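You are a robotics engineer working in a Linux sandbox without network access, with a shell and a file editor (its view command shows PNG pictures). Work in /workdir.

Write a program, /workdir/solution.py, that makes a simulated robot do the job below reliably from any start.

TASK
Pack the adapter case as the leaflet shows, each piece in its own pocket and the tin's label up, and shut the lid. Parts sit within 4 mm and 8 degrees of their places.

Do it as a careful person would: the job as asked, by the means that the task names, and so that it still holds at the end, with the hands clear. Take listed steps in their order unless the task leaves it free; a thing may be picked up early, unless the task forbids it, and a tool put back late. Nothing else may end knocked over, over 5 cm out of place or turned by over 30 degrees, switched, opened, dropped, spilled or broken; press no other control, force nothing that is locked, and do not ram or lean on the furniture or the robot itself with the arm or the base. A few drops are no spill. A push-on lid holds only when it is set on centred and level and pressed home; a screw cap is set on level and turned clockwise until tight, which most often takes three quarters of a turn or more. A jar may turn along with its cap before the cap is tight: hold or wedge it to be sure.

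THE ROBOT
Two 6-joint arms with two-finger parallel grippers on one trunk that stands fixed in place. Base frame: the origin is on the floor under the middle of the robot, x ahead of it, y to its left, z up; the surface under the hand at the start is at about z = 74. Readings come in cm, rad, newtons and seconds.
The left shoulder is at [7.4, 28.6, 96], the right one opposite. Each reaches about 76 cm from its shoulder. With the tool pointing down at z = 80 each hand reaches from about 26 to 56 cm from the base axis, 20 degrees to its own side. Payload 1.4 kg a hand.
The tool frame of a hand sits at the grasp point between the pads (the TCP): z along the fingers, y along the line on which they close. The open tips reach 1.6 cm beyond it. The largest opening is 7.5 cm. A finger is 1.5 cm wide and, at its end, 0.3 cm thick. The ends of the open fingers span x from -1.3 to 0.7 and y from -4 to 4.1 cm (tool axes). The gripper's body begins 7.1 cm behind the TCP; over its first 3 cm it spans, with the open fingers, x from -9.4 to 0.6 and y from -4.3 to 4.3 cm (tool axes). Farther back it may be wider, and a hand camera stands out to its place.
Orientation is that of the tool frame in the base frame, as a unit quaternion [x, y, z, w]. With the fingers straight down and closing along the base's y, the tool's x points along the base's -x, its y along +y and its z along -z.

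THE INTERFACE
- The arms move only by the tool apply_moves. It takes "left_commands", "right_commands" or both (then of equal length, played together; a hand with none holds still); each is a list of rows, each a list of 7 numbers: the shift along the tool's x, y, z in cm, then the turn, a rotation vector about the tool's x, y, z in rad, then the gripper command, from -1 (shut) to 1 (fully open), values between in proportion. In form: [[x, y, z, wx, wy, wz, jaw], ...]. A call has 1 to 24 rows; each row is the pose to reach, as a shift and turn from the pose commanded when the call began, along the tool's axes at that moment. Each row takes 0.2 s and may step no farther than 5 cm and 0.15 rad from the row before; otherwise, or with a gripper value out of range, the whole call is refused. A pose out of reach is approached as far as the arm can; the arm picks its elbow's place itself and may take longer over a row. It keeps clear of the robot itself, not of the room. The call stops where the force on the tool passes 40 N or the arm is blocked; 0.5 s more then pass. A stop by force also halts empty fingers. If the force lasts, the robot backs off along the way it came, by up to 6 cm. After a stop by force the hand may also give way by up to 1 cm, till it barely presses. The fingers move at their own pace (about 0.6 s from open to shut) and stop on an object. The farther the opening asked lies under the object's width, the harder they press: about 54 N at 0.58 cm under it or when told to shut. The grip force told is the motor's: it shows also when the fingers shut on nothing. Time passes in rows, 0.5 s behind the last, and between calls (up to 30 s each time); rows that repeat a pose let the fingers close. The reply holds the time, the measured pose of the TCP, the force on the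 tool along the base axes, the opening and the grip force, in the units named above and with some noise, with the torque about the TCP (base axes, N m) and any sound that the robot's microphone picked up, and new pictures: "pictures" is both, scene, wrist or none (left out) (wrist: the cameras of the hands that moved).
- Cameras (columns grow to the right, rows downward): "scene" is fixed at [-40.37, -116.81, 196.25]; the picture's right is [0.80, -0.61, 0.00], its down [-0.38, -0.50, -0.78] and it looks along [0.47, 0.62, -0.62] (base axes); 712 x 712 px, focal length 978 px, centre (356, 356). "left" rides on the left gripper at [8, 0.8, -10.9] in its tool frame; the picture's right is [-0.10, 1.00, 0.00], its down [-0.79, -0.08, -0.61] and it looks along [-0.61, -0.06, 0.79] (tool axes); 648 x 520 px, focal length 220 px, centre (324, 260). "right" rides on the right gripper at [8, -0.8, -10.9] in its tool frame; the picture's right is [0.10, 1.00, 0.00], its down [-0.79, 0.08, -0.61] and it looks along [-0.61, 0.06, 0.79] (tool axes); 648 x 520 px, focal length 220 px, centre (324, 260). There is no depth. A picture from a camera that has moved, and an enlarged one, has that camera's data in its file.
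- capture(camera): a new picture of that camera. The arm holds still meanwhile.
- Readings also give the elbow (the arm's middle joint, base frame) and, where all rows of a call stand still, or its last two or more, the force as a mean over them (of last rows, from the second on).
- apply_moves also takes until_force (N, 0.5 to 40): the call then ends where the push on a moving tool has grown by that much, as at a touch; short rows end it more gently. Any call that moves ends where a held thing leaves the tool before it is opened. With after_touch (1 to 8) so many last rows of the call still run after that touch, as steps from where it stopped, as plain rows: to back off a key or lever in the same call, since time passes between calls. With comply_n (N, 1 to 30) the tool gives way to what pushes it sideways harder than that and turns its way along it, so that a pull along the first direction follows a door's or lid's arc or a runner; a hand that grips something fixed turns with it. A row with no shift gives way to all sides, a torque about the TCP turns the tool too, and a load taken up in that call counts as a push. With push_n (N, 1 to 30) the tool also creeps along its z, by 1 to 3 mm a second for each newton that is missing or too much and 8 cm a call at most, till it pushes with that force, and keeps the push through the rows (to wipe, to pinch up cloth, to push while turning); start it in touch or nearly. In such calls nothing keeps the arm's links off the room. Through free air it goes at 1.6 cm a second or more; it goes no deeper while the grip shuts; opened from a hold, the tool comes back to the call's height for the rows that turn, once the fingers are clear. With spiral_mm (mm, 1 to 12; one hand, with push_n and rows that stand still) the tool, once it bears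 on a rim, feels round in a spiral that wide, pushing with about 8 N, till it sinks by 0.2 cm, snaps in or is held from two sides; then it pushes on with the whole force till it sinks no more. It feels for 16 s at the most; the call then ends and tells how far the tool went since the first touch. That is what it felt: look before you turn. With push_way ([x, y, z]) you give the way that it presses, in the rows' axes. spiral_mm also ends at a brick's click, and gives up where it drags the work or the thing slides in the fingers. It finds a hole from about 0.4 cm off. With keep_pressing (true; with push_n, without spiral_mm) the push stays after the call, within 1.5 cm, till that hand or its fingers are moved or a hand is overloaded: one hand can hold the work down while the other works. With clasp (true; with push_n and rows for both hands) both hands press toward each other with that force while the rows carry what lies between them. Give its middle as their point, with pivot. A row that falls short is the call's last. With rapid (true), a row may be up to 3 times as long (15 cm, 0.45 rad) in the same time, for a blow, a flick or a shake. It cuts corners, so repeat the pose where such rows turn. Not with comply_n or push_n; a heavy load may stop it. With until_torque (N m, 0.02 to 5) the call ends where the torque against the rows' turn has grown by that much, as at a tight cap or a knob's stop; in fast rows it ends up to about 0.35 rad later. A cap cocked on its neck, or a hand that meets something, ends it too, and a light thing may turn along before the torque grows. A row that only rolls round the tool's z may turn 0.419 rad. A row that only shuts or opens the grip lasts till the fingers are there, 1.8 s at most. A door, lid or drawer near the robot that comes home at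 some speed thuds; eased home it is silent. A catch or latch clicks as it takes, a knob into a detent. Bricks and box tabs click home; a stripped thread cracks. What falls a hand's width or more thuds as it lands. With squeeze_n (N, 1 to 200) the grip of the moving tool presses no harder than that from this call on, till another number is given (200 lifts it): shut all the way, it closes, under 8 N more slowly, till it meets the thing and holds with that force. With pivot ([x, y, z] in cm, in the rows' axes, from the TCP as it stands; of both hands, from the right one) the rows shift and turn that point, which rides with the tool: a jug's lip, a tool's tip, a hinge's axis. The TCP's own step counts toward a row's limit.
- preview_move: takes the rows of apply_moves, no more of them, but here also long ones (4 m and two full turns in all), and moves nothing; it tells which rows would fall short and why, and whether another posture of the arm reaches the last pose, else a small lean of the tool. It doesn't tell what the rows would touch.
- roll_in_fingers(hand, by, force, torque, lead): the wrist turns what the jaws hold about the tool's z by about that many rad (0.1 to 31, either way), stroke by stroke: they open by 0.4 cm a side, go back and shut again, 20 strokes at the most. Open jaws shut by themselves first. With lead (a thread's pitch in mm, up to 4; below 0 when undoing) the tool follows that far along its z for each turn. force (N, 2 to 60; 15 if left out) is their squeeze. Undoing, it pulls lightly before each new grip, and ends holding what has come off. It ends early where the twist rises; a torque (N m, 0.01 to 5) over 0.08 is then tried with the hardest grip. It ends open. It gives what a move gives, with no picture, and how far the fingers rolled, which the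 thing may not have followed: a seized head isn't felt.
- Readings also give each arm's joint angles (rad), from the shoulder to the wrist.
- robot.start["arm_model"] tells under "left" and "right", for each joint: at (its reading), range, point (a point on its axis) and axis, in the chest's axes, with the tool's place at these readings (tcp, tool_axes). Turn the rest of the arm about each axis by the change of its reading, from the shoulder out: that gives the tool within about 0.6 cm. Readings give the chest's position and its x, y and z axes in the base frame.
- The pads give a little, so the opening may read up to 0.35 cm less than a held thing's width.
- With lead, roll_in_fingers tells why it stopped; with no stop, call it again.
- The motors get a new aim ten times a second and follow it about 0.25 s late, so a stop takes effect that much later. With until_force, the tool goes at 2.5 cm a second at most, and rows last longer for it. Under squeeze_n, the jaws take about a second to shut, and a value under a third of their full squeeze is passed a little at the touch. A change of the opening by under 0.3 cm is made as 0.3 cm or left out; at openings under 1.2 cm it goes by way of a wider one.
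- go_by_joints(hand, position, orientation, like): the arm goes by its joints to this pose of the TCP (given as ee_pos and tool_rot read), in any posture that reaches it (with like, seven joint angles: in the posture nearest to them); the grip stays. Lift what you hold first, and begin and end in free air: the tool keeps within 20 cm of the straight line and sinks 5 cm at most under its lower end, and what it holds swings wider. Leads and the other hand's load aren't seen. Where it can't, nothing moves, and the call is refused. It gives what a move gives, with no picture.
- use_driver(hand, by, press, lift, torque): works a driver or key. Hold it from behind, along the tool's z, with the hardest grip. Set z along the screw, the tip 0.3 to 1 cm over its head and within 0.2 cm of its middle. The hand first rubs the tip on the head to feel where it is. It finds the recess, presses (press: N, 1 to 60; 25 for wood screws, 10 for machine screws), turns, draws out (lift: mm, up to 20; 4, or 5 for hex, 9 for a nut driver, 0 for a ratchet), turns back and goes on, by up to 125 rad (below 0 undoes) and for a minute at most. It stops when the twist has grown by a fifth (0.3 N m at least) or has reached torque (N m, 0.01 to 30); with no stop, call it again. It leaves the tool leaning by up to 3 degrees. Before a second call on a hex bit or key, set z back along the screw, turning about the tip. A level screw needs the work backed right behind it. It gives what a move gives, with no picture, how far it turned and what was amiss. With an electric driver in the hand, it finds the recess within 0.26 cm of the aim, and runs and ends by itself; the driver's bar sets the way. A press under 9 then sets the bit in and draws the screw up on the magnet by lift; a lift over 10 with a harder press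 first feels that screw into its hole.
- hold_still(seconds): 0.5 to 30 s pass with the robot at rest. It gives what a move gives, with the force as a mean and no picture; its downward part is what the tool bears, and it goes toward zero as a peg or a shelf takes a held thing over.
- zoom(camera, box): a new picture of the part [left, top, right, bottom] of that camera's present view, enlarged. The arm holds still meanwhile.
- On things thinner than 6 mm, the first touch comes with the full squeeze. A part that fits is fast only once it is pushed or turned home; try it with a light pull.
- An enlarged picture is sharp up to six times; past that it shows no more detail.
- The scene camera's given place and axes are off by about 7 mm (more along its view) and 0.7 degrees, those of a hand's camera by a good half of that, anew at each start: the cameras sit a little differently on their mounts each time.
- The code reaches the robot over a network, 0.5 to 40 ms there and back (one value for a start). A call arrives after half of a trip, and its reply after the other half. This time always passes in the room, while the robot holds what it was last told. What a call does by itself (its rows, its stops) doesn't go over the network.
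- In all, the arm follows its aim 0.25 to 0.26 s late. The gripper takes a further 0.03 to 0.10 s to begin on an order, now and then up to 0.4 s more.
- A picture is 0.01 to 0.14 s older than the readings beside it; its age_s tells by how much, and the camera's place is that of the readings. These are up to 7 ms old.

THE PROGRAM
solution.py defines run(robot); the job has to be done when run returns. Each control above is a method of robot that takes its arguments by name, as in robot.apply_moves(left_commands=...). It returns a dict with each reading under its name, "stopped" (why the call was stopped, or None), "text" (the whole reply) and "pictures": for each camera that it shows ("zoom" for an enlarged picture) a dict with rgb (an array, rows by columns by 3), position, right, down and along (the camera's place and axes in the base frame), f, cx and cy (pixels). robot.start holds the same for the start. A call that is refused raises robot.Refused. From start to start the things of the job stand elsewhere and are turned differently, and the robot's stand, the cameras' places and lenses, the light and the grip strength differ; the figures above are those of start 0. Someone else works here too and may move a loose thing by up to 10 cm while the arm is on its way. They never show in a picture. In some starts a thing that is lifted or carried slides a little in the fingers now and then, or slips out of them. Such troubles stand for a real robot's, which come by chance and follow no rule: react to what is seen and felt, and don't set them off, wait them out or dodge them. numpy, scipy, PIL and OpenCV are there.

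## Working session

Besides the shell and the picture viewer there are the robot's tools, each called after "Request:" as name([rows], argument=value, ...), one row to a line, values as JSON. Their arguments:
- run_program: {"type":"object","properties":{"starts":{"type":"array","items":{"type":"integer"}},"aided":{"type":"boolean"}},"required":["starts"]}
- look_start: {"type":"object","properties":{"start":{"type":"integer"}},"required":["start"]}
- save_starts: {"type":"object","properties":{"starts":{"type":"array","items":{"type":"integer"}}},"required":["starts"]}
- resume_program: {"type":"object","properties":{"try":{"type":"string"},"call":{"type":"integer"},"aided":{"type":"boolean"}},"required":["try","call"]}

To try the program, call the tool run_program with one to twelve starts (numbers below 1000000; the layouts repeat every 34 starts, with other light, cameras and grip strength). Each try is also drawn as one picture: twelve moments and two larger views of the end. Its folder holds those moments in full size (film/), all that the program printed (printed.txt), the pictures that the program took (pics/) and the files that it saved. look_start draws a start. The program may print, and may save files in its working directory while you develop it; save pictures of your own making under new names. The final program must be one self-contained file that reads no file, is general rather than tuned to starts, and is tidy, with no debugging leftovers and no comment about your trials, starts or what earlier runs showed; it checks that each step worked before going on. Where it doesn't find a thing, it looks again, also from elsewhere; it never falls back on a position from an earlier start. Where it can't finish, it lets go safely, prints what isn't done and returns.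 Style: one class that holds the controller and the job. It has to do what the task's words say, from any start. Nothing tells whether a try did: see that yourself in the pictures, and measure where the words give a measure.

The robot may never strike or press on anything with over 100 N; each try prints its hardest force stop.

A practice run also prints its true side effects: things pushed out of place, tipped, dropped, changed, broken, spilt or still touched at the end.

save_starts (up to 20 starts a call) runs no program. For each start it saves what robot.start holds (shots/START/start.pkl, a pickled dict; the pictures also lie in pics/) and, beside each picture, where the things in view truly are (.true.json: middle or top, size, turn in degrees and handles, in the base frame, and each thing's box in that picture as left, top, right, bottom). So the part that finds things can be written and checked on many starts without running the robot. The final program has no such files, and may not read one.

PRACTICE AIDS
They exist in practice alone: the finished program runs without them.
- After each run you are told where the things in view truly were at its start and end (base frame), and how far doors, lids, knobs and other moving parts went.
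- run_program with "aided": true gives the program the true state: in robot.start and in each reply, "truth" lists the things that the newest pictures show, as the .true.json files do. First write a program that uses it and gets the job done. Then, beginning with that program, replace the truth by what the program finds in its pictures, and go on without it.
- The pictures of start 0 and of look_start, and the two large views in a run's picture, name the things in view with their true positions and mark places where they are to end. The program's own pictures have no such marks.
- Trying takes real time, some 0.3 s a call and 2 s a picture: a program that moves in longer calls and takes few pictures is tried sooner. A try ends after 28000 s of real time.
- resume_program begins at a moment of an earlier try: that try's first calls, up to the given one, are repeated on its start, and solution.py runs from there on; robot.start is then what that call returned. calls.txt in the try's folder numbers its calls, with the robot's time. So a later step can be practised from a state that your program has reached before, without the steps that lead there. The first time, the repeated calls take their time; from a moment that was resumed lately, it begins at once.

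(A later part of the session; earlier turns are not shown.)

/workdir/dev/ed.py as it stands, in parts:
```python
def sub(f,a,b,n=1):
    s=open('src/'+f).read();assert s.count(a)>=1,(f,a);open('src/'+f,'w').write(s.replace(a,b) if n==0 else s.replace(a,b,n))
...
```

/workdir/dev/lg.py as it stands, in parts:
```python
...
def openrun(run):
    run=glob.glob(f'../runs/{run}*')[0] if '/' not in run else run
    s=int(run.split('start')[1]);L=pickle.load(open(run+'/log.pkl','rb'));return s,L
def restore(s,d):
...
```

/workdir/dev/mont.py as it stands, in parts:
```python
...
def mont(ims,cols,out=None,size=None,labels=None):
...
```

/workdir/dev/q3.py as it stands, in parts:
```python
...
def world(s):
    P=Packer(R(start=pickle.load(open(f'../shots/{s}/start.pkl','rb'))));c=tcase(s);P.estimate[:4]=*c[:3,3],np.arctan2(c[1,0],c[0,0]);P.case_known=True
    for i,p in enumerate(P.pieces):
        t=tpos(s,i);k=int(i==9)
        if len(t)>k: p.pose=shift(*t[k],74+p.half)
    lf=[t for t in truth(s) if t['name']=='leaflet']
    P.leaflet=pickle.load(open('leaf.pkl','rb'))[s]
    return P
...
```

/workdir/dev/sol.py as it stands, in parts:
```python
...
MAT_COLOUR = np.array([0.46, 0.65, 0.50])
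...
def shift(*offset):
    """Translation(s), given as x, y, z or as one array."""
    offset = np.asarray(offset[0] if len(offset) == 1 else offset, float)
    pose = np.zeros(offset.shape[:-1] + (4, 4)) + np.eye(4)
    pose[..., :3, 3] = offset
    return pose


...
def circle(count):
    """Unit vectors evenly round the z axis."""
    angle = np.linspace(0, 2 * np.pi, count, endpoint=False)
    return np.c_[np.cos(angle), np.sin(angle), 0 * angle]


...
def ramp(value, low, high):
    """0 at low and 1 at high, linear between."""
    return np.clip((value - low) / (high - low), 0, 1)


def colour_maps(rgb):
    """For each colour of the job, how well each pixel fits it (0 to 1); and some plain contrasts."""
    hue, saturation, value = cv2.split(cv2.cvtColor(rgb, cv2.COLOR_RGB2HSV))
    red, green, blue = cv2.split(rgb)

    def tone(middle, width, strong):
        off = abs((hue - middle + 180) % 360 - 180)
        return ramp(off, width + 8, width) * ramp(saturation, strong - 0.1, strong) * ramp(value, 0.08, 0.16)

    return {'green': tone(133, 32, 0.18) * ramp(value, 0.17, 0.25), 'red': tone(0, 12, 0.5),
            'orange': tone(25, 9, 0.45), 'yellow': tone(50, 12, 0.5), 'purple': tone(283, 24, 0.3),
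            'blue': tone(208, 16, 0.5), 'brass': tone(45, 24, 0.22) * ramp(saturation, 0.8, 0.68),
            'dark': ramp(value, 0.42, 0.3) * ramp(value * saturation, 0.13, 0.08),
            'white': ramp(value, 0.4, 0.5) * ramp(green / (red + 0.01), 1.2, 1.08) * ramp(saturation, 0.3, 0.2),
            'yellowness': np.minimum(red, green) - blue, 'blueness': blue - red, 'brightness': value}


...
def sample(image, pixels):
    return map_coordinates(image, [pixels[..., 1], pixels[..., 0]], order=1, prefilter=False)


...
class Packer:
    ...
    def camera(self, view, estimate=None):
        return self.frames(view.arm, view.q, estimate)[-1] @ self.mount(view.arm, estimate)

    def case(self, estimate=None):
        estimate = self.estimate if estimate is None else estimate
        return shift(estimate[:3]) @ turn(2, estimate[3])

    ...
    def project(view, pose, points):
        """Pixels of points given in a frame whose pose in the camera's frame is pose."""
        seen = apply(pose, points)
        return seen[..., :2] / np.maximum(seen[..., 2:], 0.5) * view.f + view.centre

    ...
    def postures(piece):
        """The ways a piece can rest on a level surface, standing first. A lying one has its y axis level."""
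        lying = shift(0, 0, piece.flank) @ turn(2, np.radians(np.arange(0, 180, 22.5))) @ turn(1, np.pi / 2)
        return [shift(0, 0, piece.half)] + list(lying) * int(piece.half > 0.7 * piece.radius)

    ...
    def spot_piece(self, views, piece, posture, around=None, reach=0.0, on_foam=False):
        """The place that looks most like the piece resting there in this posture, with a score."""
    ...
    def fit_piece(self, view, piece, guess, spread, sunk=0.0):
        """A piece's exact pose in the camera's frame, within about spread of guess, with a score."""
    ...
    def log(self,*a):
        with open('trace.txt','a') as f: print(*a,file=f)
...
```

View /workdir/dev/m0.png

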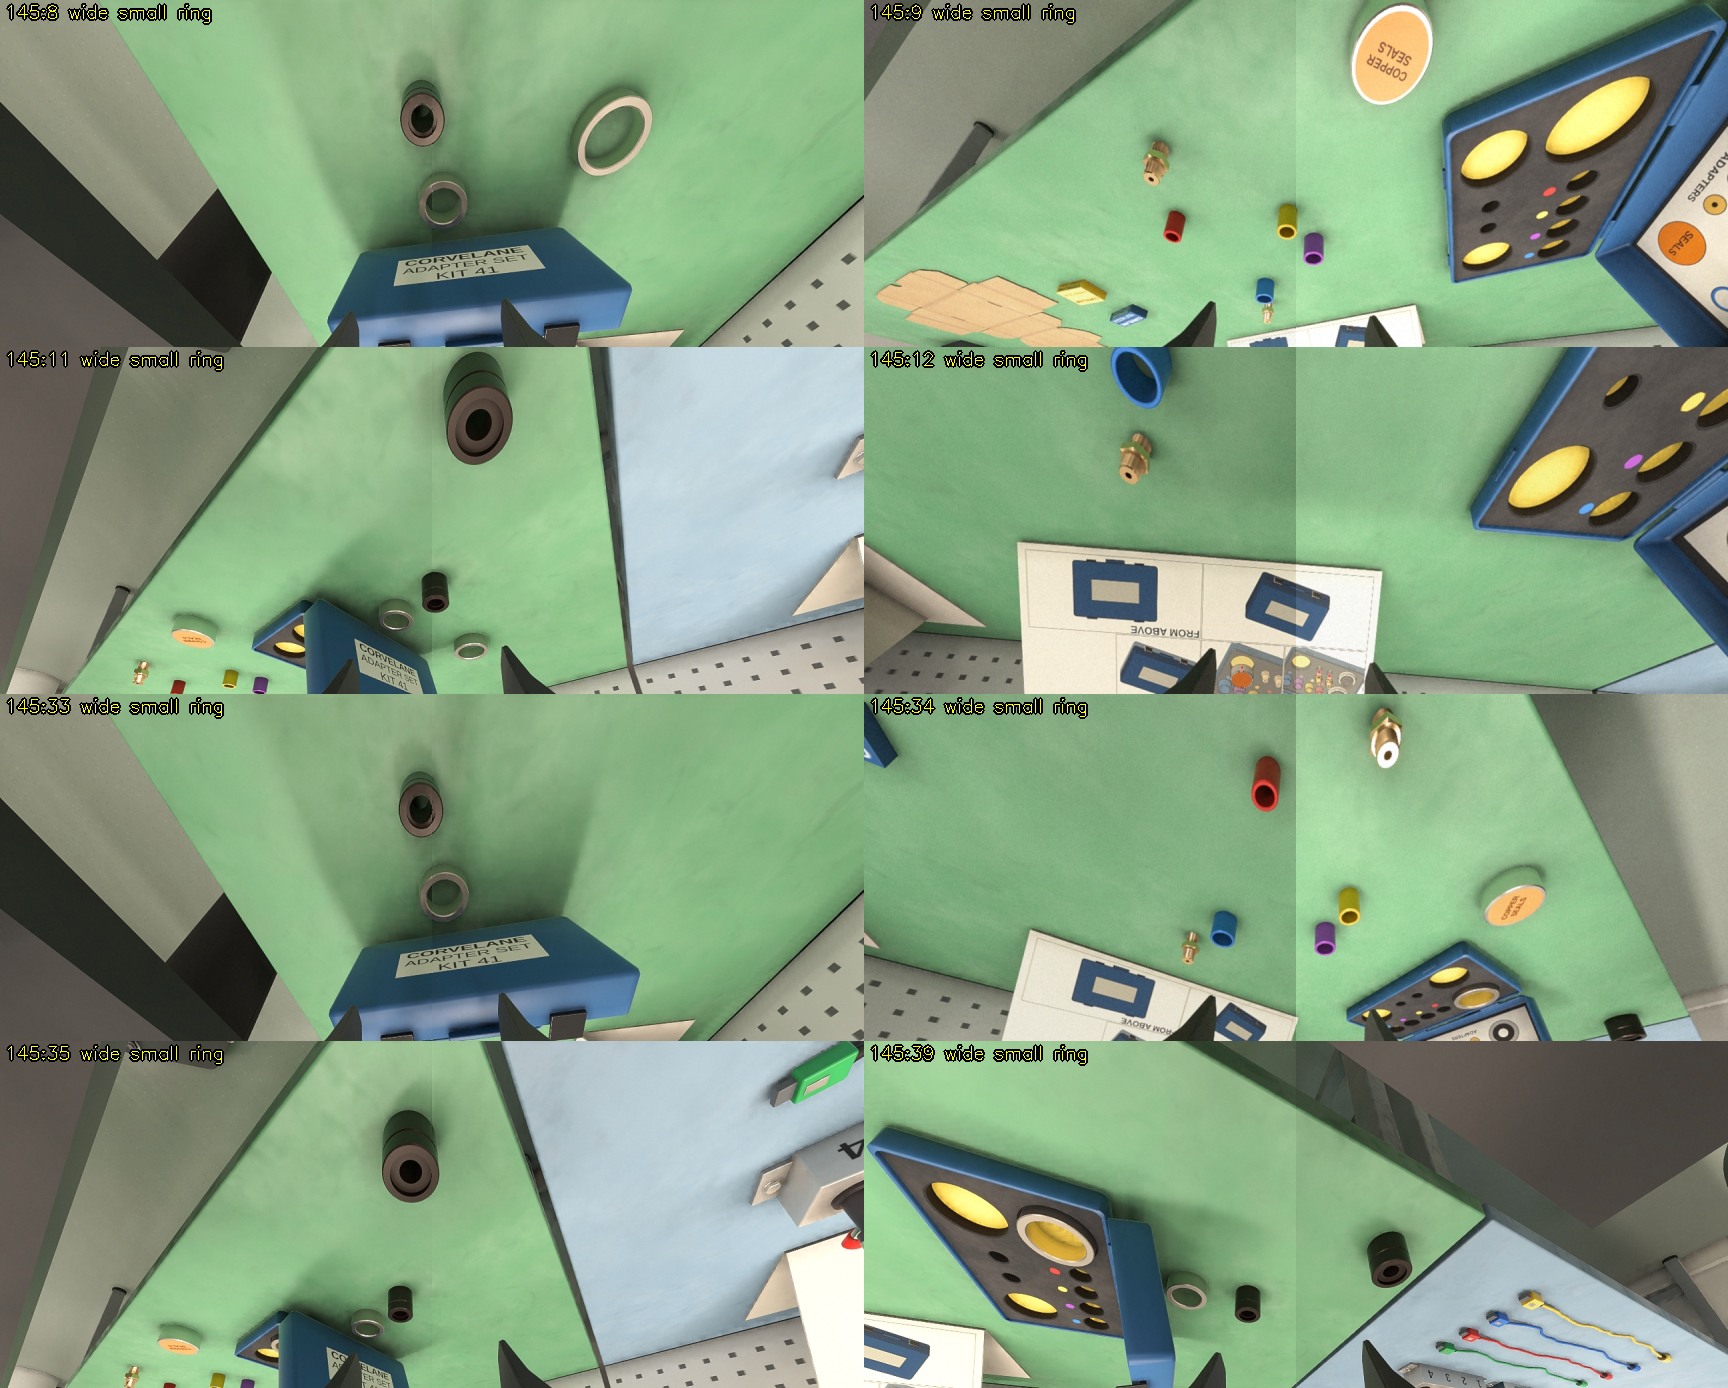

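```bash
cd /workdir/dev; cat > w1.py <<'EOF'
from lg import *
s,L=openrun('033_start145')
ims=[]
for k in (8,33,11,35):
    P,v,p=restore(s,L[k])
    pose=shift(45.7,20.2,75.1);fb=inv(P.camera(v))
    c=P.project(v,fb,pose[None,:3,3])[0].astype(int)
    x0,y0=np.clip(c[0]-70,0,9999),np.clip(c[1]-70,0,v.shape[0]-140)
    g=(v.rgb*v.arm.gain)[y0:y0+140,x0:x0+140]
    ims+= [(g.clip(0,1)*255).astype(np.uint8)[...,::-1]]+[np.dstack([(v.maps[n][y0:y0+140,x0:x0+140]*255).astype(np.uint8)]*3) for n in('white','green','dark')]
    sp=P.spot_piece([v],p,P.postures(p)[0],pose[:3,3],3);print(k,sp.score,sp.pose[:3,3].round(1))
    f=P.fit_piece(v,p,fb@sp.pose,(0.6,0.6,0.3,0.01,0.01,1e-4));print(f.score)
    px=P.project(v,f.pose,circle(12)*2.15+[0,0,1.1])
    print(np.array([sample((v.rgb*v.arm.gain)[...,i],px) for i in range(3)]).T.round(2).tolist())
    px=P.project(v,f.pose,circle(6)*3.5+[0,0,1.1])
    print(np.array([sample((v.rgb*v.arm.gain)[...,i],px) for i in range(3)]).T.round(2).tolist())
mont(ims,8,'m0.png',(200,200),['']*16)
EOF
python w1.py | sed 's/\([0-9]\.[0-9][0-9]\)[0-9]*/\1/g'
```

```text
8 0.0 [42.7 17.2 75.1]
0.08
[[0.20, 0.25, 0.23], [0.31, 0.31, 0.28], [0.23, 0.34, 0.25], [0.28, 0.40, 0.31], [0.28, 0.43, 0.31], [0.28, 0.41, 0.31], [0.25, 0.37, 0.28], [0.21, 0.31, 0.23], [0.15, 0.20, 0.15], [0.11, 0.17, 0.12], [0.14, 0.20, 0.15], [0.17, 0.23, 0.18]]
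[[0.30, 0.33, 0.25], [0.28, 0.37, 0.28], [0.33, 0.49, 0.36], [0.30, 0.43, 0.33], [0.15, 0.25, 0.25], [0.11, 0.23, 0.23]]
33 0.0 [42.7 17.2 75.1]
0.07
[[0.11, 0.18, 0.14], [0.14, 0.20, 0.15], [0.18, 0.28, 0.20], [0.20, 0.31, 0.23], [0.23, 0.34, 0.25], [0.20, 0.31, 0.23], [0.17, 0.23, 0.18], [0.14, 0.25, 0.25], [0.12, 0.25, 0.28], [0.43, 0.5, 0.46], [0.14, 0.23, 0.27], [0.10, 0.20, 0.23]]
[[0.11, 0.17, 0.12], [0.28, 0.31, 0.23], [0.27, 0.40, 0.30], [0.20, 0.30, 0.23], [0.52, 0.57, 0.50], [0.50, 0.56, 0.5]]
11 0.26 [45.1 20.4 75.1]
0.60
[[0.25, 0.28, 0.27], [0.31, 0.33, 0.31], [0.34, 0.34, 0.31], [0.34, 0.34, 0.31], [0.40, 0.40, 0.37], [0.36, 0.36, 0.33], [0.25, 0.27, 0.25], [0.23, 0.25, 0.25], [0.20, 0.21, 0.23], [0.20, 0.21, 0.21], [0.23, 0.25, 0.25], [0.20, 0.23, 0.21]]
[[0.27, 0.38, 0.28], [0.30, 0.46, 0.34], [0.25, 0.36, 0.25], [0.18, 0.28, 0.20], [0.10, 0.17, 0.12], [0.11, 0.17, 0.14]]
35 0.28 [44.9 20.8 75.1]
0.62
[[0.25, 0.27, 0.27], [0.30, 0.31, 0.30], [0.31, 0.31, 0.31], [0.37, 0.37, 0.33], [0.38, 0.40, 0.37], [0.36, 0.37, 0.34], [0.25, 0.25, 0.25], [0.20, 0.23, 0.23], [0.20, 0.21, 0.23], [0.20, 0.20, 0.21], [0.34, 0.36, 0.36], [0.28, 0.28, 0.28]]
[[0.25, 0.37, 0.28], [0.28, 0.44, 0.33], [0.25, 0.36, 0.25], [0.14, 0.20, 0.15], [0.10, 0.15, 0.11], [0.10, 0.15, 0.10]]
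```

View /workdir/dev/m0.png

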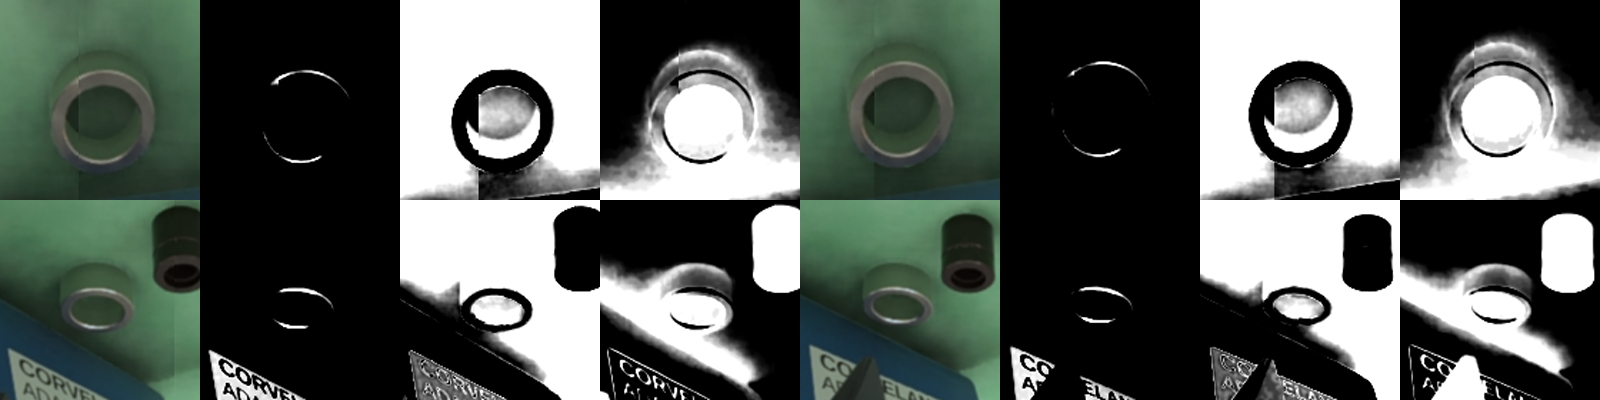

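```bash
cd /workdir/dev; python - <<'EOF'
from ed import *
sub('a_head.py',"""    return {'green': tone(133, 32, 0.18) * ramp(value, 0.17, 0.25), 'red': tone(0, 12, 0.5),""",
"""    mat = tone(133, 32, 0.18)
    light = (cv2.blur(mat * value / MAT_COLOUR[1].item(), (61, 61)) + 0.05) / (cv2.blur(mat, (61, 61)) + 0.05)
    neutral = ramp(green / (red + 0.01), 1.2, 1.08) * ramp(saturation, 0.3, 0.2)
    return {'green': mat * ramp(value, 0.17, 0.25), 'red': tone(0, 12, 0.5),""")
sub('a_head.py',"""            'white': ramp(value, 0.4, 0.5) * ramp(green / (red + 0.01), 1.2, 1.08) * ramp(saturation, 0.3, 0.2),""",
"""            'white': neutral * ramp(value / np.minimum(light, 1), 0.4, 0.5),""")
EOF
cp sol.py sol_old.py; ./build.sh hook_log.py; python w1.py | grep -v "^\[\["; cat > w2.py <<'EOF'
from lg import *
import sol,sol_old,multiprocessing as mp
new=sol.colour_maps
def one(run):
    s,L=openrun(run);out=[]
    n=next(i for i,d in enumerate(L) if d['tag']!='wide')
    if n<8 or not hasattr(L[n]['pieces'][0],'flank'): return run,None
    P,_,_=restore(s,L[n])
    for p in P.pieces: p.pose=None
    vs=[]
    for d in L[:n]:
        _,v,_=restore(s,d);a=P.arms[d['arm']=='right'];a.mount=d['mount'];a.home,a.home_point=d['home'];v.gain=v.arm.gain;v.arm=a;vs.append(v)
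    for cm in (sol_old.colour_maps,new):
        for v in vs: v.maps=cm(v.rgb*v.gain)
        for p in P.pieces[:2]:
            sp=P.spot_piece(vs,p,P.postures(p)[0]);out.append((round(float(sp.score),2),*sp.pose[:2,3].round(0).astype(int).tolist()))
    return run,out
runs=sorted(r for r in glob.glob('../runs/0[23][0-9]_*') if os.path.exists(r+'/log.pkl'))[-26:]
with mp.Pool(4) as pool:
    for r,o in pool.imap(one,runs): print(r[8:],o,flush=True)
EOF
sed -i '1a import os' w2.py; timeout 560 python w2.py
```

```text
1802 ../solution.py
8 0.7842456680271023 [45.5 19.8 75.1]
0.7160493212819562
33 0.7927257537081878 [45.7 20.  75.1]
0.7233458078782115
11 0.7288758684643122 [45.3 20.4 75.1]
0.6009194380426524
35 0.6721210810558232 [45.1 20.8 75.1]
0.6261133963425972
024_start69 None
025_start41 None
025_start48 None
025_start50 None
025_start69 None
026_start0 None
026_start22 None
027_start17 None
027_start3 None
028_start42 None
028_start46 None
028_start58 None
028_start62 None
028_start66 None
028_start84 None
```

View /workdir/dev/m0.png

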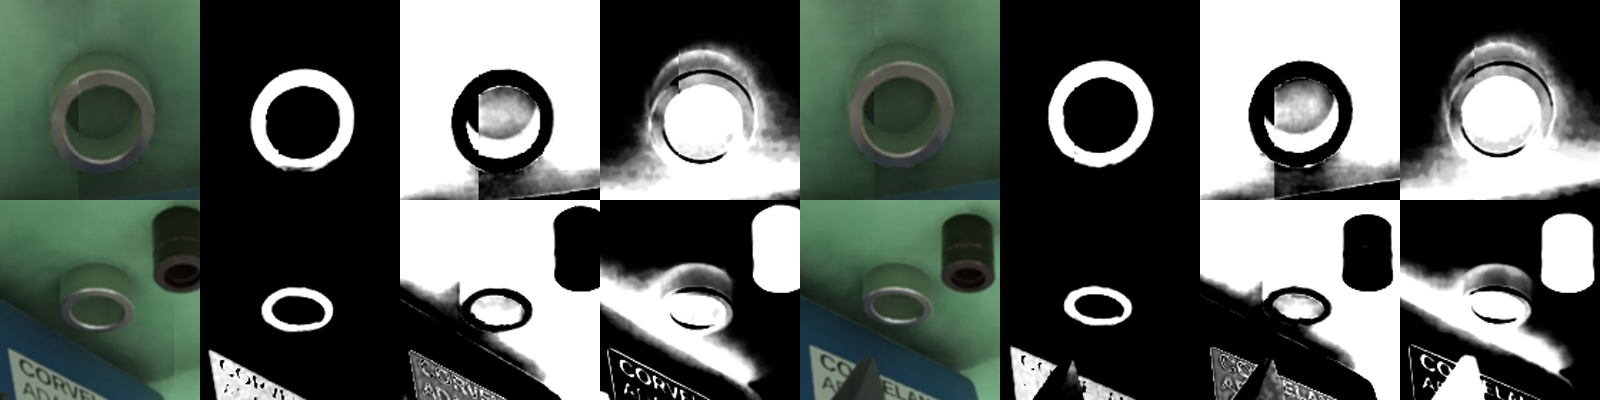

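```bash
cd /workdir/dev; nproc; cat q3.py | head -30; python - <<'EOF'
s=open('w2.py').read()
s=s.replace("with mp.Pool(4) as pool:\n    for r,o in pool.imap(one,runs): print(r[8:],o,flush=True)","for r in runs[int(sys.argv[1])::4]: print(*one(r),flush=True)")
s=s.replace("if n<8 or not hasattr(L[n]['pieces'][0],'flank'): return run,None","if n<8: return run,None")
open('w2.py','w').write(s)
EOF
for i in 0 1 2 3; do OMP_NUM_THREADS=1 timeout 200 python w2.py $i > w2_$i.txt 2>&1 & done; wait; cat w2_?.txt | sort
```

```text
2
from off import *
import sys
def world(s):
    P=Packer(R(start=pickle.load(open(f'../shots/{s}/start.pkl','rb'))));c=tcase(s);P.estimate[:4]=*c[:3,3],np.arctan2(c[1,0],c[0,0]);P.case_known=True
    for i,p in enumerate(P.pieces):
        t=tpos(s,i);k=int(i==9)
        if len(t)>k: p.pose=shift(*t[k],74+p.half)
    lf=[t for t in truth(s) if t['name']=='leaflet']
    P.leaflet=pickle.load(open('leaf.pkl','rb'))[s]
    return P
if __name__=='__main__':
  for s in range(34):
    P=world(s);o=[];t=time.time()
    for a0,goal in((LID_OPEN,LID_UPRIGHT),(LID_UPRIGHT,LID_OPEN),(LID_OPEN,0)):
        if goal==0:
            for p in P.pieces: p.pose,p.seat=None,P.pocket_pose(p)
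        P.lid_angle=a0;an=np.linspace(a0,goal,int(abs(goal-a0)/0.06)+2);pl=P.plan_lid(an)
        o.append((pl.arm.name[0],int(np.degrees(an[len(pl.tools)-1]).round())) if len(pl.tools) else None)
    print(s,P.estimate[:2],int(np.degrees(P.estimate[3])),o,'%.1fs'%(time.time()-t))
                                               ~~~^^^
                                               ~~~^^^
    for r in runs[int(sys.argv[1])::4]: print(*one(r),flush=True)
    for r in runs[int(sys.argv[1])::4]: print(*one(r),flush=True)
    n=next(i for i,d in enumerate(L) if d['tag']!='wide')
    n=next(i for i,d in enumerate(L) if d['tag']!='wide')
  File "/workdir/dev/w2.py", line 20, in <module>
  File "/workdir/dev/w2.py", line 20, in <module>
  File "/workdir/dev/w2.py", line 7, in one
  File "/workdir/dev/w2.py", line 7, in one
../runs/024_start69 [(0.7, 71, 12), (0.9, 41, 22), (0.69, 71, 12), (0.9, 41, 22)]
../runs/025_start41 [(0.87, 39, 19), (0.85, 39, 40), (0.87, 39, 19), (0.85, 39, 40)]
../runs/025_start48 [(0.85, 65, 11), (0.89, 42, 20), (0.86, 65, 11), (0.87, 42, 20)]
../runs/025_start50 [(0.82, 55, 38), (0.89, 46, 34), (0.8, 55, 38), (0.89, 46, 34)]
../runs/025_start69 [(0.88, 71, 11), (0.9, 41, 22), (0.88, 71, 11), (0.9, 41, 22)]
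../runs/026_start0 [(0.89, 52, 21), (0.89, 37, 24), (0.88, 52, 21), (0.89, 37, 24)]
../runs/026_start22 [(0.83, 31, 27), (0.73, 59, 34), (0.85, 31, 27), (0.74, 59, 34)]
../runs/027_start17 [(0.81, 53, 42), (0.86, 49, 30), (0.8, 53, 42), (0.86, 49, 30)]
../runs/027_start3 [(0.6, 43, 45), (0.86, 59, 30), (0.59, 44, 45), (0.86, 59, 30)]
../runs/028_start42 [(0.8, 58, 34), (0.82, 39, 37), (0.8, 58, 34), (0.82, 39, 37)]
../runs/028_start46 [(0.8, 59, 38), (0.88, 50, 28), (0.82, 59, 38), (0.88, 50, 28)]
../runs/028_start58 [(0.9, 40, 18), (0.62, 30, 37), (0.9, 40, 18), (0.61, 29, 37)]
../runs/028_start62 [(0.79, 59, 14), (0.87, 40, 28), (0.79, 59, 14), (0.87, 40, 28)]
../runs/028_start66 [(0.69, 57, 43), (0.84, 31, 45), (0.7, 57, 43), (0.85, 31, 45)]
../runs/028_start84 [(0.85, 55, 38), (0.89, 46, 34), (0.84, 55, 38), (0.89, 46, 34)]
../runs/031_start76 [(0.85, 58, 34), (0.89, 39, 37), (0.85, 58, 34), (0.89, 39, 37)]
../runs/031_start80 [(0.79, 60, 38), (0.88, 51, 28), (0.8, 60, 38), (0.88, 51, 28)]
../runs/032_start55 [(0.84, 64, 32), (0.89, 28, 13), (0.85, 64, 32), (0.89, 28, 14)]
../runs/032_start67 [(0.81, 50, 42), (0.86, 24, 29), (0.8, 50, 42), (0.82, 24, 29)]
../runs/033_start145 [(0.88, 61, 24), (0.29, 30, -7), (0.88, 61, 24), (0.82, 45, 20)]
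StopIteration
StopIteration
Traceback (most recent call last):
Traceback (most recent call last):
```

```bash
cd /workdir/dev; cat > w3.py <<'EOF'
from q3 import *
done=[0,2,3,6,7,8,12,13,16,17,18,19,20,22,24,27,28,31,35,37,40,41,42,43,46,48,50,55,57,58,61,62,63,65,66,67,69,76,80,84,91,99,114,135,128,145]
for s in range(34):
    P=world(s);o=[]
    for p in P.pieces:
        if p.pose is None: o.append('?'+p.name);continue
        l=(inv(P.case())@p.pose)[:2,3]
        if abs(l[0])<14 and 8<l[1]<20: o.append((p.name,*l.round(0).astype(int).tolist()))
    print(s,[d for d in done if d%34==s],P.estimate[:2].round().tolist(),int(np.degrees(P.estimate[3])),o)
EOF
python w3.py; (OMP_NUM_THREADS=1 timeout 500 python q4.py "range(0,34,2)" > q4a.txt 2>&1 & OMP_NUM_THREADS=1 timeout 500 python q4.py "range(1,34,2)" > q4b.txt 2>&1; wait); cat q4a.txt q4b.txt | sort -n
```

```text
0 [0] [37.0, -2.0] 142 [('second adapter', -9, 18)]
1 [35, 69] [48.0, 2.0] -98 []
2 [2] [34.0, 4.0] -175 []
3 [3, 37] [39.0, 10.0] -101 []
4 [] [46.0, 6.0] -88 []
5 [] [48.0, -4.0] -117 []
6 [6, 40] [58.0, 6.0] -81 []
7 [7, 41] [52.0, -6.0] 72 [('yellow sleeve', -1, 20)]
8 [8, 42, 76] [46.0, 16.0] -93 ['?small hub']
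9 [43, 145] [48.0, 5.0] 2 [('large ring', 14, 19), ('small ring', -1, 15)]
10 [] [39.0, 7.0] 105 []
11 [] [27.0, -9.0] -89 [('large ring', -12, 19)]
12 [12, 46, 80, 114] [50.0, 4.0] 92 [('blue sleeve', -1, 16)]
13 [13] [43.0, 6.0] -178 [('yellow sleeve', 0, 19)]
14 [48] [49.0, -14.0] 43 [('purple sleeve', -14, 10)]
15 [] [36.0, 8.0] -49 []
16 [16, 50, 84] [49.0, 8.0] -168 [('yellow sleeve', -3, 14)]
17 [17] [36.0, 4.0] 125 []
18 [18] [39.0, 4.0] -80 []
19 [19] [35.0, -2.0] 72 []
20 [20] [53.0, 19.0] 167 []
21 [55] [49.0, 13.0] 161 []
22 [22] [48.0, 4.0] -104 []
23 [57, 91] [38.0, 5.0] -12 [('large hub', -10, 15)]
24 [24, 58] [61.0, 20.0] 155 []
25 [] [52.0, 1.0] -93 []
26 [128] [50.0, -12.0] 13 [('small ring', 12, 17)]
27 [27, 61] [48.0, -4.0] -82 [('large hub', -11, 18)]
28 [28, 62] [52.0, -8.0] 151 [('second adapter', -2, 16)]
29 [63] [50.0, -0.0] 97 [('second adapter', 4, 17)]
30 [] [45.0, 14.0] -71 []
31 [31, 65, 99] [38.0, 3.0] -85 [('large hub', -11, 17)]
32 [66] [48.0, 10.0] -179 [('purple sleeve', -5, 16)]
33 [67, 135] [40.0, -3.0] -173 [('yellow sleeve', -11, 14)]
0 l35 l0 l15 l15 r0 r0 r0 r15 r0 r29 l0 6s slow 0.5
1 l51LR l0 l29 l0 r29 r22 r22 r15 r15 r0 l15 6s slow 0.3
2 l0 l22 l0 l0 r15 r22 r0 r8 r8 r0 l0 12s slow 1.7
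3 l8 l15 l0 l0 l15 r15 r8 r8 r15 r15 l0 9s slow 2.2
4 l44 l15 l8 l0 l22 l15 r22 r15 r15 l0 l8 7s slow 1.1
5 l35 l15 r29 l8 r15 r8 r8 r0 r8 r15 l22 7s slow 1.2
6 l29 l15 l29 l15 l40 l40 r51 r48 r35 l29 r29 3s slow 0.1
7 r48 l48 l48 l48 r35 r15 r22 l22 r22 r29 l35 9s slow 2.1
8 l29 l0 l0 ? r44 l8 r35 l15 l0 l0 l0 5s slow 0.7
9 l29 l40LR l0 l0 r29 r35 r35 r40 r15 r22 r29 6s slow 0.5
10 l0 l29 l8 l8 r0 r8 l29 l22 r15 r22 l15 8s slow 1.4
11 l0 l0 l0 l29 r15 r22 r15 r8 r0 r0 l8 17s slow 2.9
12 l48 l29 l22 l35 r22 l29 l8 r0LR r29 l22 l0 9s slow 1.7
13 l29 l0 l15 l22 l15 r8 r8 r0 r22 r22 l0 8s slow 2.0
14 l40R r35 r29 l8R r0 l22R r48 r22 r0 r8 r22 8s slow 1.9
15 l0 l22 l0 l0 r35 l0 l35 r0 r22 r22 l0 7s slow 0.7
16 l35 l15 l29 l15 l15 r51LR r15 r8 FAIL8 l15 l0 8s slow 2.9
17 l0 l0 l0 l8 l29 r0 r0 r22 r8 r0 l0 6s slow 0.3
18 l0 l22 l0 l0 r15 l8 r15 l15 l0 r22 l0 5s slow 0.3
19 l0 r8 l0 l15 r0 r0 r0 r8 r8 r29 l29 5s slow 0.1
20 l22 l15 l22 l22 l48 l8 l0 l35 l0 l15 l0 6s slow 1.1
21 l35 l22 l22 l22 l15 r35 l40 l40 l8 l35 l0 20s slow 3.2
22 l8 l15 l0 l0 r35 r29 r22 r8 r22 r15 l35 4s slow 0.2
23 l0 l22 l0LR l0 r0 r22 r29 r29 r8 r0 r44 8s slow 1.8
24 l48 l44 l40 l44 l29 l51 l15 l8 l29 l29 l15 11s slow 2.4
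25 l29 l8 l29 l48 r35 r35 r29 r22 r22 r15 l22 5s slow 0.4
26 r29 l51 r0 l35 r8 r15 r22 r29 r0 r8 r22 10s slow 2.4
27 l29 l0 l35LR l15 r22 r22 r22 r8 r8 r0 r0 7s slow 1.3
28 l48 l48 l54 r44 r0 r0 r22 r22 r22 r0LR l15 12s slow 2.6
29 r48 l35 l29 l35 r8 r15 r22 r29 r22 l0LR l8 6s slow 0.7
30 l0 l35 l0 l0 l8 l22 l29 l15 l0 l0 l8 8s slow 1.7
31 l0 l0 l8LR l0 r15 l8 r29 l15 r0 r0 l0 9s slow 2.3
32 l35 l15 l22 l15 l15 l22 r22LR r8 l15 l15 l0 9s slow 1.9
33 l29 l0 l22 l8 r15 r40LR r0 r0 r40 r29 l35 7s slow 0.9
```

Request:
run_program(starts=[140,141,146,147,151,161,166], aided=true)

```text
start 140: the program ran to its end; ended at 664 s after 356 calls; force stops 0; side effects: none; picture: runs/034_start140/film.png
truly, at the start (base frame, cm): adapter case middle [45.6, 6.1, 75.3], turned -88.0 degrees; large pilot ring middle [70.9, 34.0, 75.1], turned 36.0 degrees; large drive hub middle [55.5, 24.2, 76.1], turned -10.0 degrees; small pilot ring middle [57.9, 36.5, 75.1], turned 18.0 degrees; small drive hub middle [31.1, 1.1, 75.9], turned -180.0 degrees; red injector sleeve middle [28.5, -20.6, 75.6], turned -23.0 degrees; yellow injector sleeve middle [35.2, -9.1, 75.6], turned -115.0 degrees; purple injector sleeve middle [46.3, -10.7, 75.6], turned 164.0 degrees; blue injector sleeve middle [44.1, -22.8, 75.6], turned -144.0 degrees; brass adapter middle [46.4, -30.4, 76.1], turned -67.0 degrees; brass adapter middle [30.1, -4.7, 76.1], turned 89.0 degrees; seal tin middle [36.0, 33.2, 75.3], turned 8.0 degrees; adapter case lid middle [57.8, 6.6, 83.3], turned to 105.0 degrees (shut 0.0, open 105.0)
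truly, at the end (base frame, cm): adapter case middle [45.6, 6.2, 75.3], turned -88.0 degrees; large drive hub middle [48.3, 13.2, 77.1], turned -149.0 degrees; small pilot ring middle [41.7, 12.8, 76.1], turned -10.0 degrees; small drive hub middle [41.7, 12.8, 76.9], turned 167.0 degrees; red injector sleeve middle [49.2, 7.5, 76.4], turned -35.0 degrees; yellow injector sleeve middle [49.3, 4.3, 76.4], turned -143.0 degrees; purple injector sleeve middle [49.4, 1.0, 76.4], turned -141.0 degrees; blue injector sleeve middle [49.5, -2.6, 76.4], turned -68.0 degrees; brass adapter middle [41.9, 7.4, 76.9], turned -20.0 degrees; brass adapter middle [42.1, 4.2, 76.9], turned 69.0 degrees; seal tin middle [42.5, -1.4, 76.3], turned -35.0 degrees; o-ring carton middle [41.5, -59.5, 74.8], turned -96.0 degrees; yellow square plug middle [29.0, 67.3, 74.8], turned 180.0 degrees; blue square plug middle [34.0, 67.3, 74.8], turned 180.0 degrees; red square plug middle [39.0, 67.3, 74.8], turned 180.0 degrees; nozzle carton middle [50.5, -59.5, 74.9], turned -82.0 degrees
truly, parts that move: adapter case lid turns from 0 (shut) to 105 (open) degrees: 105 at the start, -0 to 105 on the way, -0 at the end; brown mailer left inner wall turns from 90 (shut) to 0 (open) degrees: -0 at the start, -0 to -0 on the way, -0 at the end

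start 141: the program ran to its end; ended at 628 s after 346 calls; force stops 0; side effects: none; picture: runs/034_start141/film.png
truly, at the start (base frame, cm): adapter case middle [47.9, -4.5, 75.3], turned -117.0 degrees; large pilot ring middle [66.1, 25.2, 75.1], turned 168.0 degrees; large drive hub middle [29.9, 17.2, 76.1], turned 177.0 degrees; small pilot ring middle [56.6, 17.1, 75.1], turned 67.0 degrees; small drive hub middle [40.0, 37.1, 75.9], turned -65.0 degrees; red injector sleeve middle [42.2, -32.9, 75.6], turned 65.0 degrees; yellow injector sleeve middle [54.4, -29.5, 75.6], turned 114.0 degrees; purple injector sleeve middle [31.5, -5.6, 75.6], turned -65.0 degrees; blue injector sleeve middle [49.1, -24.2, 75.6], turned 45.0 degrees; brass adapter middle [28.8, 8.0, 76.1], turned -28.0 degrees; brass adapter middle [28.4, -14.8, 76.1], turned 41.0 degrees; seal tin middle [28.9, 25.1, 75.3], turned -120.0 degrees; adapter case lid middle [58.8, -9.9, 83.3], turned to 105.0 degrees (shut 0.0, open 105.0)
truly, at the end (base frame, cm): adapter case middle [47.9, -4.5, 75.3], turned -117.0 degrees; large drive hub middle [53.6, 0.2, 77.1], turned 158.0 degrees; small pilot ring middle [47.6, 3.3, 76.1], turned 85.0 degrees; small drive hub middle [47.5, 3.4, 76.9], turned -114.0 degrees; red injector sleeve middle [51.7, -5.0, 76.4], turned 129.0 degrees; yellow injector sleeve middle [50.2, -7.8, 76.4], turned 178.0 degrees; purple injector sleeve middle [48.7, -10.9, 76.4], turned -40.0 degrees; blue injector sleeve middle [47.1, -14.0, 76.4], turned 169.0 degrees; brass adapter middle [45.3, -1.6, 76.9], turned -24.0 degrees; brass adapter middle [43.9, -4.4, 76.9], turned 74.0 degrees; seal tin middle [41.4, -9.5, 76.3],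 turned -139.0 degrees; yellow square plug middle [29.0, 62.3, 74.8], turned 180.0 degrees; blue square plug middle [34.0, 62.3, 74.8], turned 180.0 degrees; red square plug middle [39.0, 62.3, 74.8], turned 180.0 degrees; o-ring carton middle [41.5, -64.5, 74.8], turned -96.0 degrees; green square plug middle [44.0, 62.3, 74.8], turned 180.0 degrees
truly, parts that move: adapter case lid turns from 0 (shut) to 105 (open) degrees: 105 at the start, -0 to 105 on the way, -0 at the end; brown mailer left inner wall turns from 90 (shut) to 0 (open) degrees: -0 at the start, -0 to -0 on the way, -0 at the end

start 146: the program ran to its end; ended at 722 s after 385 calls; force stops 0; side effects: none; picture: runs/034_start146/film.png
truly, at the start (base frame, cm): adapter case middle [39.2, 7.2, 75.3], turned 105.0 degrees; large pilot ring middle [41.2, 39.9, 75.1], turned -112.0 degrees; large drive hub middle [25.0, -13.4, 76.1], turned -116.0 degrees; small pilot ring middle [21.1, 33.2, 75.1], turned -111.0 degrees; small drive hub middle [31.0, 24.2, 75.9], turned -151.0 degrees; red injector sleeve middle [45.6, -18.4, 75.6], turned 41.0 degrees; yellow injector sleeve middle [36.2, -16.0, 75.6], turned -162.0 degrees; purple injector sleeve middle [31.8, -9.8, 75.6], turned 108.0 degrees; blue injector sleeve middle [23.6, -21.9, 75.6], turned 20.0 degrees; brass adapter middle [41.4, -14.5, 76.1], turned -110.0 degrees; brass adapter middle [38.9, -30.3, 76.1], turned 75.0 degrees; seal tin middle [57.2, 30.9, 75.3], turned -50.0 degrees; adapter case lid middle [27.4, 4.1, 83.3], turned to 105.0 degrees (shut 0.0, open 105.0); leaflet middle [66.3, -31.8, 87.3], turned -92.0 degrees
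truly, at the end (base frame, cm): adapter case middle [39.2, 7.2, 75.3], turned 105.0 degrees; large pilot ring middle [38.0, -0.1, 76.1], turned -165.0 degrees; large drive hub middle [38.0, -0.1, 77.1], turned -124.0 degrees; small pilot ring middle [44.5, 1.6, 76.1], turned -60.0 degrees; small drive hub middle [44.4, 1.6, 76.9], turned -174.0 degrees; red injector sleeve middle [36.0, 5.1, 76.4], turned 100.0 degrees; blue injector sleeve middle [33.5, 14.9, 76.4], turned 34.0 degrees; brass adapter middle [43.1, 6.8, 76.9], turned -88.0 degrees; brass adapter middle [42.2, 9.9, 76.9], turned 156.0 degrees; seal tin middle [40.7, 15.2, 76.3], turned -81.0 degrees; o-ring carton middle [31.5, -59.5, 74.8], turned -96.0 degrees; nozzle carton middle [40.5, -59.5, 74.9], turned -82.0 degrees; yellow square plug middle [19.0, 67.3, 74.8], turned 180.0 degrees; brown mailer left inner wall middle [28.0, -71.9, 74.1], turned to -0.0 degrees (shut 90.0, open 0.0); brown mailer left wall top middle [28.0, -75.0, 74.1], turned to -0.0 degrees (shut 90.0, open 0.0); brown mailer left outer wall middle [28.0, -78.3, 74.1], turned to -0.0 degrees (shut 90.0, open 0.0)
truly, parts that move: adapter case lid turns from 0 (shut) to 105 (open) degrees: 105 at the start, -0 to 105 on the way, -0 at the end; brown mailer left inner wall turns from 90 (shut) to 0 (open) degrees: -0 at the start, -0 to -0 on the way, -0 at the end; brown mailer left wall top turns from 90 (shut) to 0 (open) degrees: -0 at the start, -0 to -0 on the way, -0 at the end; brown mailer left outer wall turns from 90 (shut) to 0 (open) degrees: -0 at the start, -0 to -0 on the way, -0 at the end

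start 147: the program ran to its end; ended at 722 s after 371 calls; force stops 0; side effects: none; picture: runs/034_start147/film.png
truly, at the start (base frame, cm): adapter case middle [27.1, -8.6, 75.3], turned -89.0 degrees; large pilot ring middle [45.6, 3.9, 75.1], turned -146.0 degrees; large drive hub middle [46.3, 24.2, 76.1], turned -176.0 degrees; small pilot ring middle [36.7, 25.0, 75.1], turned -106.0 degrees; small drive hub middle [18.8, 32.1, 75.9], turned -109.0 degrees; red injector sleeve middle [50.3, -5.5, 75.6], turned 12.0 degrees; yellow injector sleeve middle [52.9, -20.0, 75.6], turned 73.0 degrees; purple injector sleeve middle [48.1, -15.1, 75.6], turned -113.0 degrees; blue injector sleeve middle [31.2, -28.6, 75.6], turned 114.0 degrees; brass adapter middle [24.9, -26.5, 76.1], turned 40.0 degrees; brass adapter middle [38.8, -32.4, 76.1], turned -60.0 degrees; seal tin middle [28.9, 14.1, 75.3], turned -162.0 degrees; adapter case lid middle [39.2, -8.5, 83.3], turned to 105.0 degrees (shut 0.0, open 105.0); leaflet middle [67.5, -34.0, 87.3], turned -91.0 degrees
truly, at the end (base frame, cm): adapter case middle [27.1, -8.6, 75.3], turned -89.0 degrees; large pilot ring middle [30.1, -1.8, 76.1], turned 109.0 degrees; large drive hub middle [30.1, -1.7, 77.1], turned 102.0 degrees; small pilot ring middle [23.3, -1.8, 76.1], turned -136.0 degrees; small drive hub middle [23.3, -1.8, 76.9], turned -50.0 degrees; blue injector sleeve middle [30.8, -17.5, 76.4], turned -171.0 degrees; brass adapter middle [23.5, -10.5, 76.9], turned -65.0 degrees; brass adapter middle [23.4, -7.2, 76.9], turned -7.0 degrees; seal tin middle [23.7, -16.0, 76.3], turned 168.0 degrees; o-ring carton middle [31.5, -64.5, 74.8], turned -96.0 degrees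; nozzle carton middle [40.5, -64.5, 74.9], turned -82.0 degrees; adapter case lid middle [27.0, -8.6, 79.3], turned to -0.0 degrees (shut 0.0, open 105.0); brown mailer left inner wall middle [28.0, -76.9, 74.1], turned to -0.0 degrees (shut 90.0, open 0.0); brown mailer left wall top middle [28.0, -80.0, 74.1], turned to -0.0 degrees (shut 90.0, open 0.0)
truly, parts that move: adapter case lid turns from 0 (shut) to 105 (open) degrees: 105 at the start, -0 to 105 on the way, -0 at the end; brown mailer left inner wall turns from 90 (shut) to 0 (open) degrees: -0 at the start, -0 to -0 on the way, -0 at the end; brown mailer left wall top turns from 90 (shut) to 0 (open) degrees: -0 at the start, -0 to -0 on the way, -0 at the end

start 151: the program ran to its end; ended at 656 s after 357 calls; force stops 0; side effects: none; picture: runs/034_start151/film.png
truly, at the start (base frame, cm): adapter case middle [35.7, 7.6, 75.3], turned -49.0 degrees; large pilot ring middle [38.3, 39.2, 75.1], turned -148.0 degrees; large drive hub middle [37.7, 30.5, 76.1], turned 150.0 degrees; small pilot ring middle [61.8, 34.0, 75.1], turned -77.0 degrees; small drive hub middle [51.9, 36.5, 75.9], turned 28.0 degrees; red injector sleeve middle [43.7, -26.1, 75.6], turned -77.0 degrees; yellow injector sleeve middle [33.0, -9.5, 75.6], turned -174.0 degrees; purple injector sleeve middle [49.1, -13.8, 75.6], turned 47.0 degrees; blue injector sleeve middle [36.7, -16.4, 75.6], turned -27.0 degrees; brass adapter middle [53.4, -2.9, 76.1], turned 123.0 degrees; brass adapter middle [57.6, -18.0, 76.1], turned -155.0 degrees; seal tin middle [26.7, 28.7, 75.3], turned -41.0 degrees; adapter case lid middle [44.8, 15.6, 83.3], turned to 105.0 degrees (shut 0.0, open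 105.0)
truly, at the end (base frame, cm): adapter case middle [35.7, 7.6, 75.3], turned -49.0 degrees; large pilot ring middle [33.5, 14.8, 76.1], turned 119.0 degrees; large drive hub middle [33.4, 14.8, 77.1], turned 57.0 degrees; small pilot ring middle [28.4, 10.3, 76.1], turned -163.0 degrees; small drive hub middle [28.4, 10.3, 76.9], turned -21.0 degrees; red injector sleeve middle [37.6, 11.0, 76.4], turned -23.0 degrees; yellow injector sleeve middle [39.7, 8.5, 76.4], turned -169.0 degrees; purple injector sleeve middle [41.8, 6.0, 76.4], turned -114.0 degrees; blue injector sleeve middle [44.2, 3.3, 76.4], turned -112.0 degrees; brass adapter middle [32.0, 6.2, 76.9], turned 142.0 degrees; brass adapter middle [34.2, 3.9, 76.9], turned -121.0 degrees; seal tin middle [38.0, -0.2, 76.3], turned -127.0 degrees; o-ring carton middle [36.5, -54.5, 74.8], turned -96.0 degrees; nozzle carton middle [45.5, -54.5, 74.9], turned -82.0 degrees; brown mailer left inner wall middle [33.0, -66.9, 74.1], turned to -0.0 degrees (shut 90.0, open 0.0); brown mailer left wall top middle [33.0, -70.0, 74.1], turned to -0.0 degrees (shut 90.0, open 0.0)
truly, parts that move: adapter case lid turns from 0 (shut) to 105 (open) degrees: 105 at the start, -0 to 105 on the way, -0 at the end; brown mailer left inner wall turns from 90 (shut) to 0 (open) degrees: -0 at the start, -0 to -0 on the way, -0 at the end; brown mailer left wall top turns from 90 (shut) to 0 (open) degrees: -0 at the start, -0 to -0 on the way, -0 at the end

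start 161: the program ran to its end; ended at 653 s after 359 calls; force stops 0; side effects: none; picture: runs/034_start161/film.png
truly, at the start (base frame, cm): adapter case middle [51.7, 1.4, 75.3], turned -93.0 degrees; large pilot ring middle [62.6, 30.2, 75.1], turned 158.0 degrees; large drive hub middle [37.0, 22.0, 76.1], turned 6.0 degrees; small pilot ring middle [36.9, 5.3, 75.1], turned -141.0 degrees; small drive hub middle [62.9, 18.1, 75.9], turned -149.0 degrees; red injector sleeve middle [33.1, -9.6, 75.6], turned -179.0 degrees; yellow injector sleeve middle [32.6, -28.2, 75.6], turned -69.0 degrees; purple injector sleeve middle [51.1, -15.1, 75.6], turned 87.0 degrees; blue injector sleeve middle [58.1, -33.1, 75.6], turned -3.0 degrees; brass adapter middle [40.9, -26.6, 76.1], turned -5.0 degrees; brass adapter middle [39.8, -11.8, 76.1], turned 133.0 degrees; seal tin middle [44.3, 34.0, 75.3], turned 135.0 degrees; yellow square plug middle [34.0, 62.3, 74.8], turned 180.0 degrees; blue square plug middle [39.0, 62.3, 74.8], turned 180.0 degrees; red square plug middle [44.0, 62.3, 74.8], turned 180.0 degrees; green square plug middle [49.0, 62.3, 74.8], turned 180.0 degrees
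truly, at the end (base frame, cm): adapter case middle [51.7, 1.4, 75.3], turned -93.0 degrees; large pilot ring middle [55.0, 8.1, 76.1], turned 154.0 degrees; large drive hub middle [55.0, 8.1, 77.1], turned 3.0 degrees; small pilot ring middle [48.4, 8.4, 76.1], turned -130.0 degrees; red injector sleeve middle [55.4, 2.4, 76.4], turned -131.0 degrees; purple injector sleeve middle [55.0, -4.1, 76.4], turned 128.0 degrees; blue injector sleeve middle [54.7, -7.7, 76.4], turned 76.0 degrees; brass adapter middle [48.2, 3.0, 76.9], turned 29.0 degrees; brass adapter middle [48.0, -0.2, 76.9], turned 115.0 degrees; seal tin middle [47.9, -5.8, 76.3], turned 94.0 degrees; yellow square plug middle [34.0, 62.3, 74.8], turned 180.0 degrees; blue square plug middle [39.0, 62.3, 74.8], turned 180.0 degrees; red square plug middle [44.0, 62.3, 74.8], turned 180.0 degrees; green square plug middle [49.0, 62.3, 74.8], turned 180.0 degrees; nozzle carton middle [55.5, -64.5, 74.9], turned -82.0 degrees
truly, parts that move: adapter case lid turns from 0 (shut) to 105 (open) degrees: 105 at the start, -0 to 105 on the way, -0 at the end

start 166: the program ran to its end; ended at 998 s after 535 calls; force stops 0; side effects: none; picture: runs/034_start166/film.png
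truly, at the start (base frame, cm): adapter case middle [45.1, 13.9, 75.3], turned -71.0 degrees; large pilot ring middle [26.8, 24.3, 75.1], turned 106.0 degrees; large drive hub middle [37.0, 37.8, 76.1], turned 170.0 degrees; small pilot ring middle [64.7, 24.1, 75.1], turned 2.0 degrees; small drive hub middle [45.7, 39.0, 75.9], turned -87.0 degrees; red injector sleeve middle [23.6, 0.6, 75.6], turned 113.0 degrees; yellow injector sleeve middle [46.3, -6.3, 75.6], turned 35.0 degrees; purple injector sleeve middle [32.5, -21.0, 75.6], turned 149.0 degrees; blue injector sleeve middle [23.5, 16.3, 75.6], turned -176.0 degrees; brass adapter middle [31.2, -2.2, 76.1], turned 56.0 degrees; brass adapter middle [28.1, 12.3, 76.1], turned -83.0 degrees; seal tin middle [50.2, 50.6, 75.3], turned -63.0 degrees; adapter case lid middle [56.6, 17.9, 83.3], turned to 105.0 degrees (shut 0.0, open 105.0)
truly, at the end (base frame, cm): adapter case middle [45.1, 13.9, 75.3], turned -71.0 degrees; large pilot ring middle [45.7, 21.4, 76.1], turned 43.0 degrees; large drive hub middle [45.7, 21.5, 77.1], turned 84.0 degrees; small drive hub middle [39.3, 19.2, 76.9], turned -121.0 degrees; red injector sleeve middle [48.1, 16.2, 76.4], turned 118.0 degrees; yellow injector sleeve middle [49.1, 13.3, 76.4], turned 17.0 degrees; purple injector sleeve middle [50.3, 10.1, 76.4], turned 146.0 degrees; blue injector sleeve middle [51.5, 6.6, 76.4], turned -155.0 degrees; brass adapter middle [41.2, 14.0, 76.9], turned 52.0 degrees; brass adapter middle [42.3, 11.1, 76.9], turned -87.0 degrees; seal tin middle [44.4, 5.8, 76.3], turned -86.0 degrees; o-ring carton middle [36.5, -49.5, 74.8], turned -96.0 degrees; brown mailer left inner wall middle [33.0, -61.9, 74.1], turned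 to -0.0 degrees (shut 90.0, open 0.0); nozzle carton middle [45.5, -49.5, 74.9], turned -82.0 degrees; brown mailer left wall top middle [33.0, -65.0, 74.1], turned to -0.0 degrees (shut 90.0, open 0.0); brown mailer left outer wall middle [33.0, -68.3, 74.1], turned to -0.0 degrees (shut 90.0, open 0.0)
truly, parts that move: adapter case lid turns from 0 (shut) to 105 (open) degrees: 105 at the start, -0 to 105 on the way, -0 at the end; brown mailer left inner wall turns from 90 (shut) to 0 (open) degrees: -0 at the start, -0 to -0 on the way, -0 at the end; brown mailer left wall top turns from 90 (shut) to 0 (open) degrees: -0 at the start, -0 to -0 on the way, -0 at the end; brown mailer left lid wing turns from 90 (shut) to 0 (open) degrees: 0 at the start, 0 to 0 on the way, 0 at the end; brown mailer left outer wall turns from 90 (shut) to 0 (open) degrees: -0 at the start, -0 to -0 on the way, -0 at the end
```

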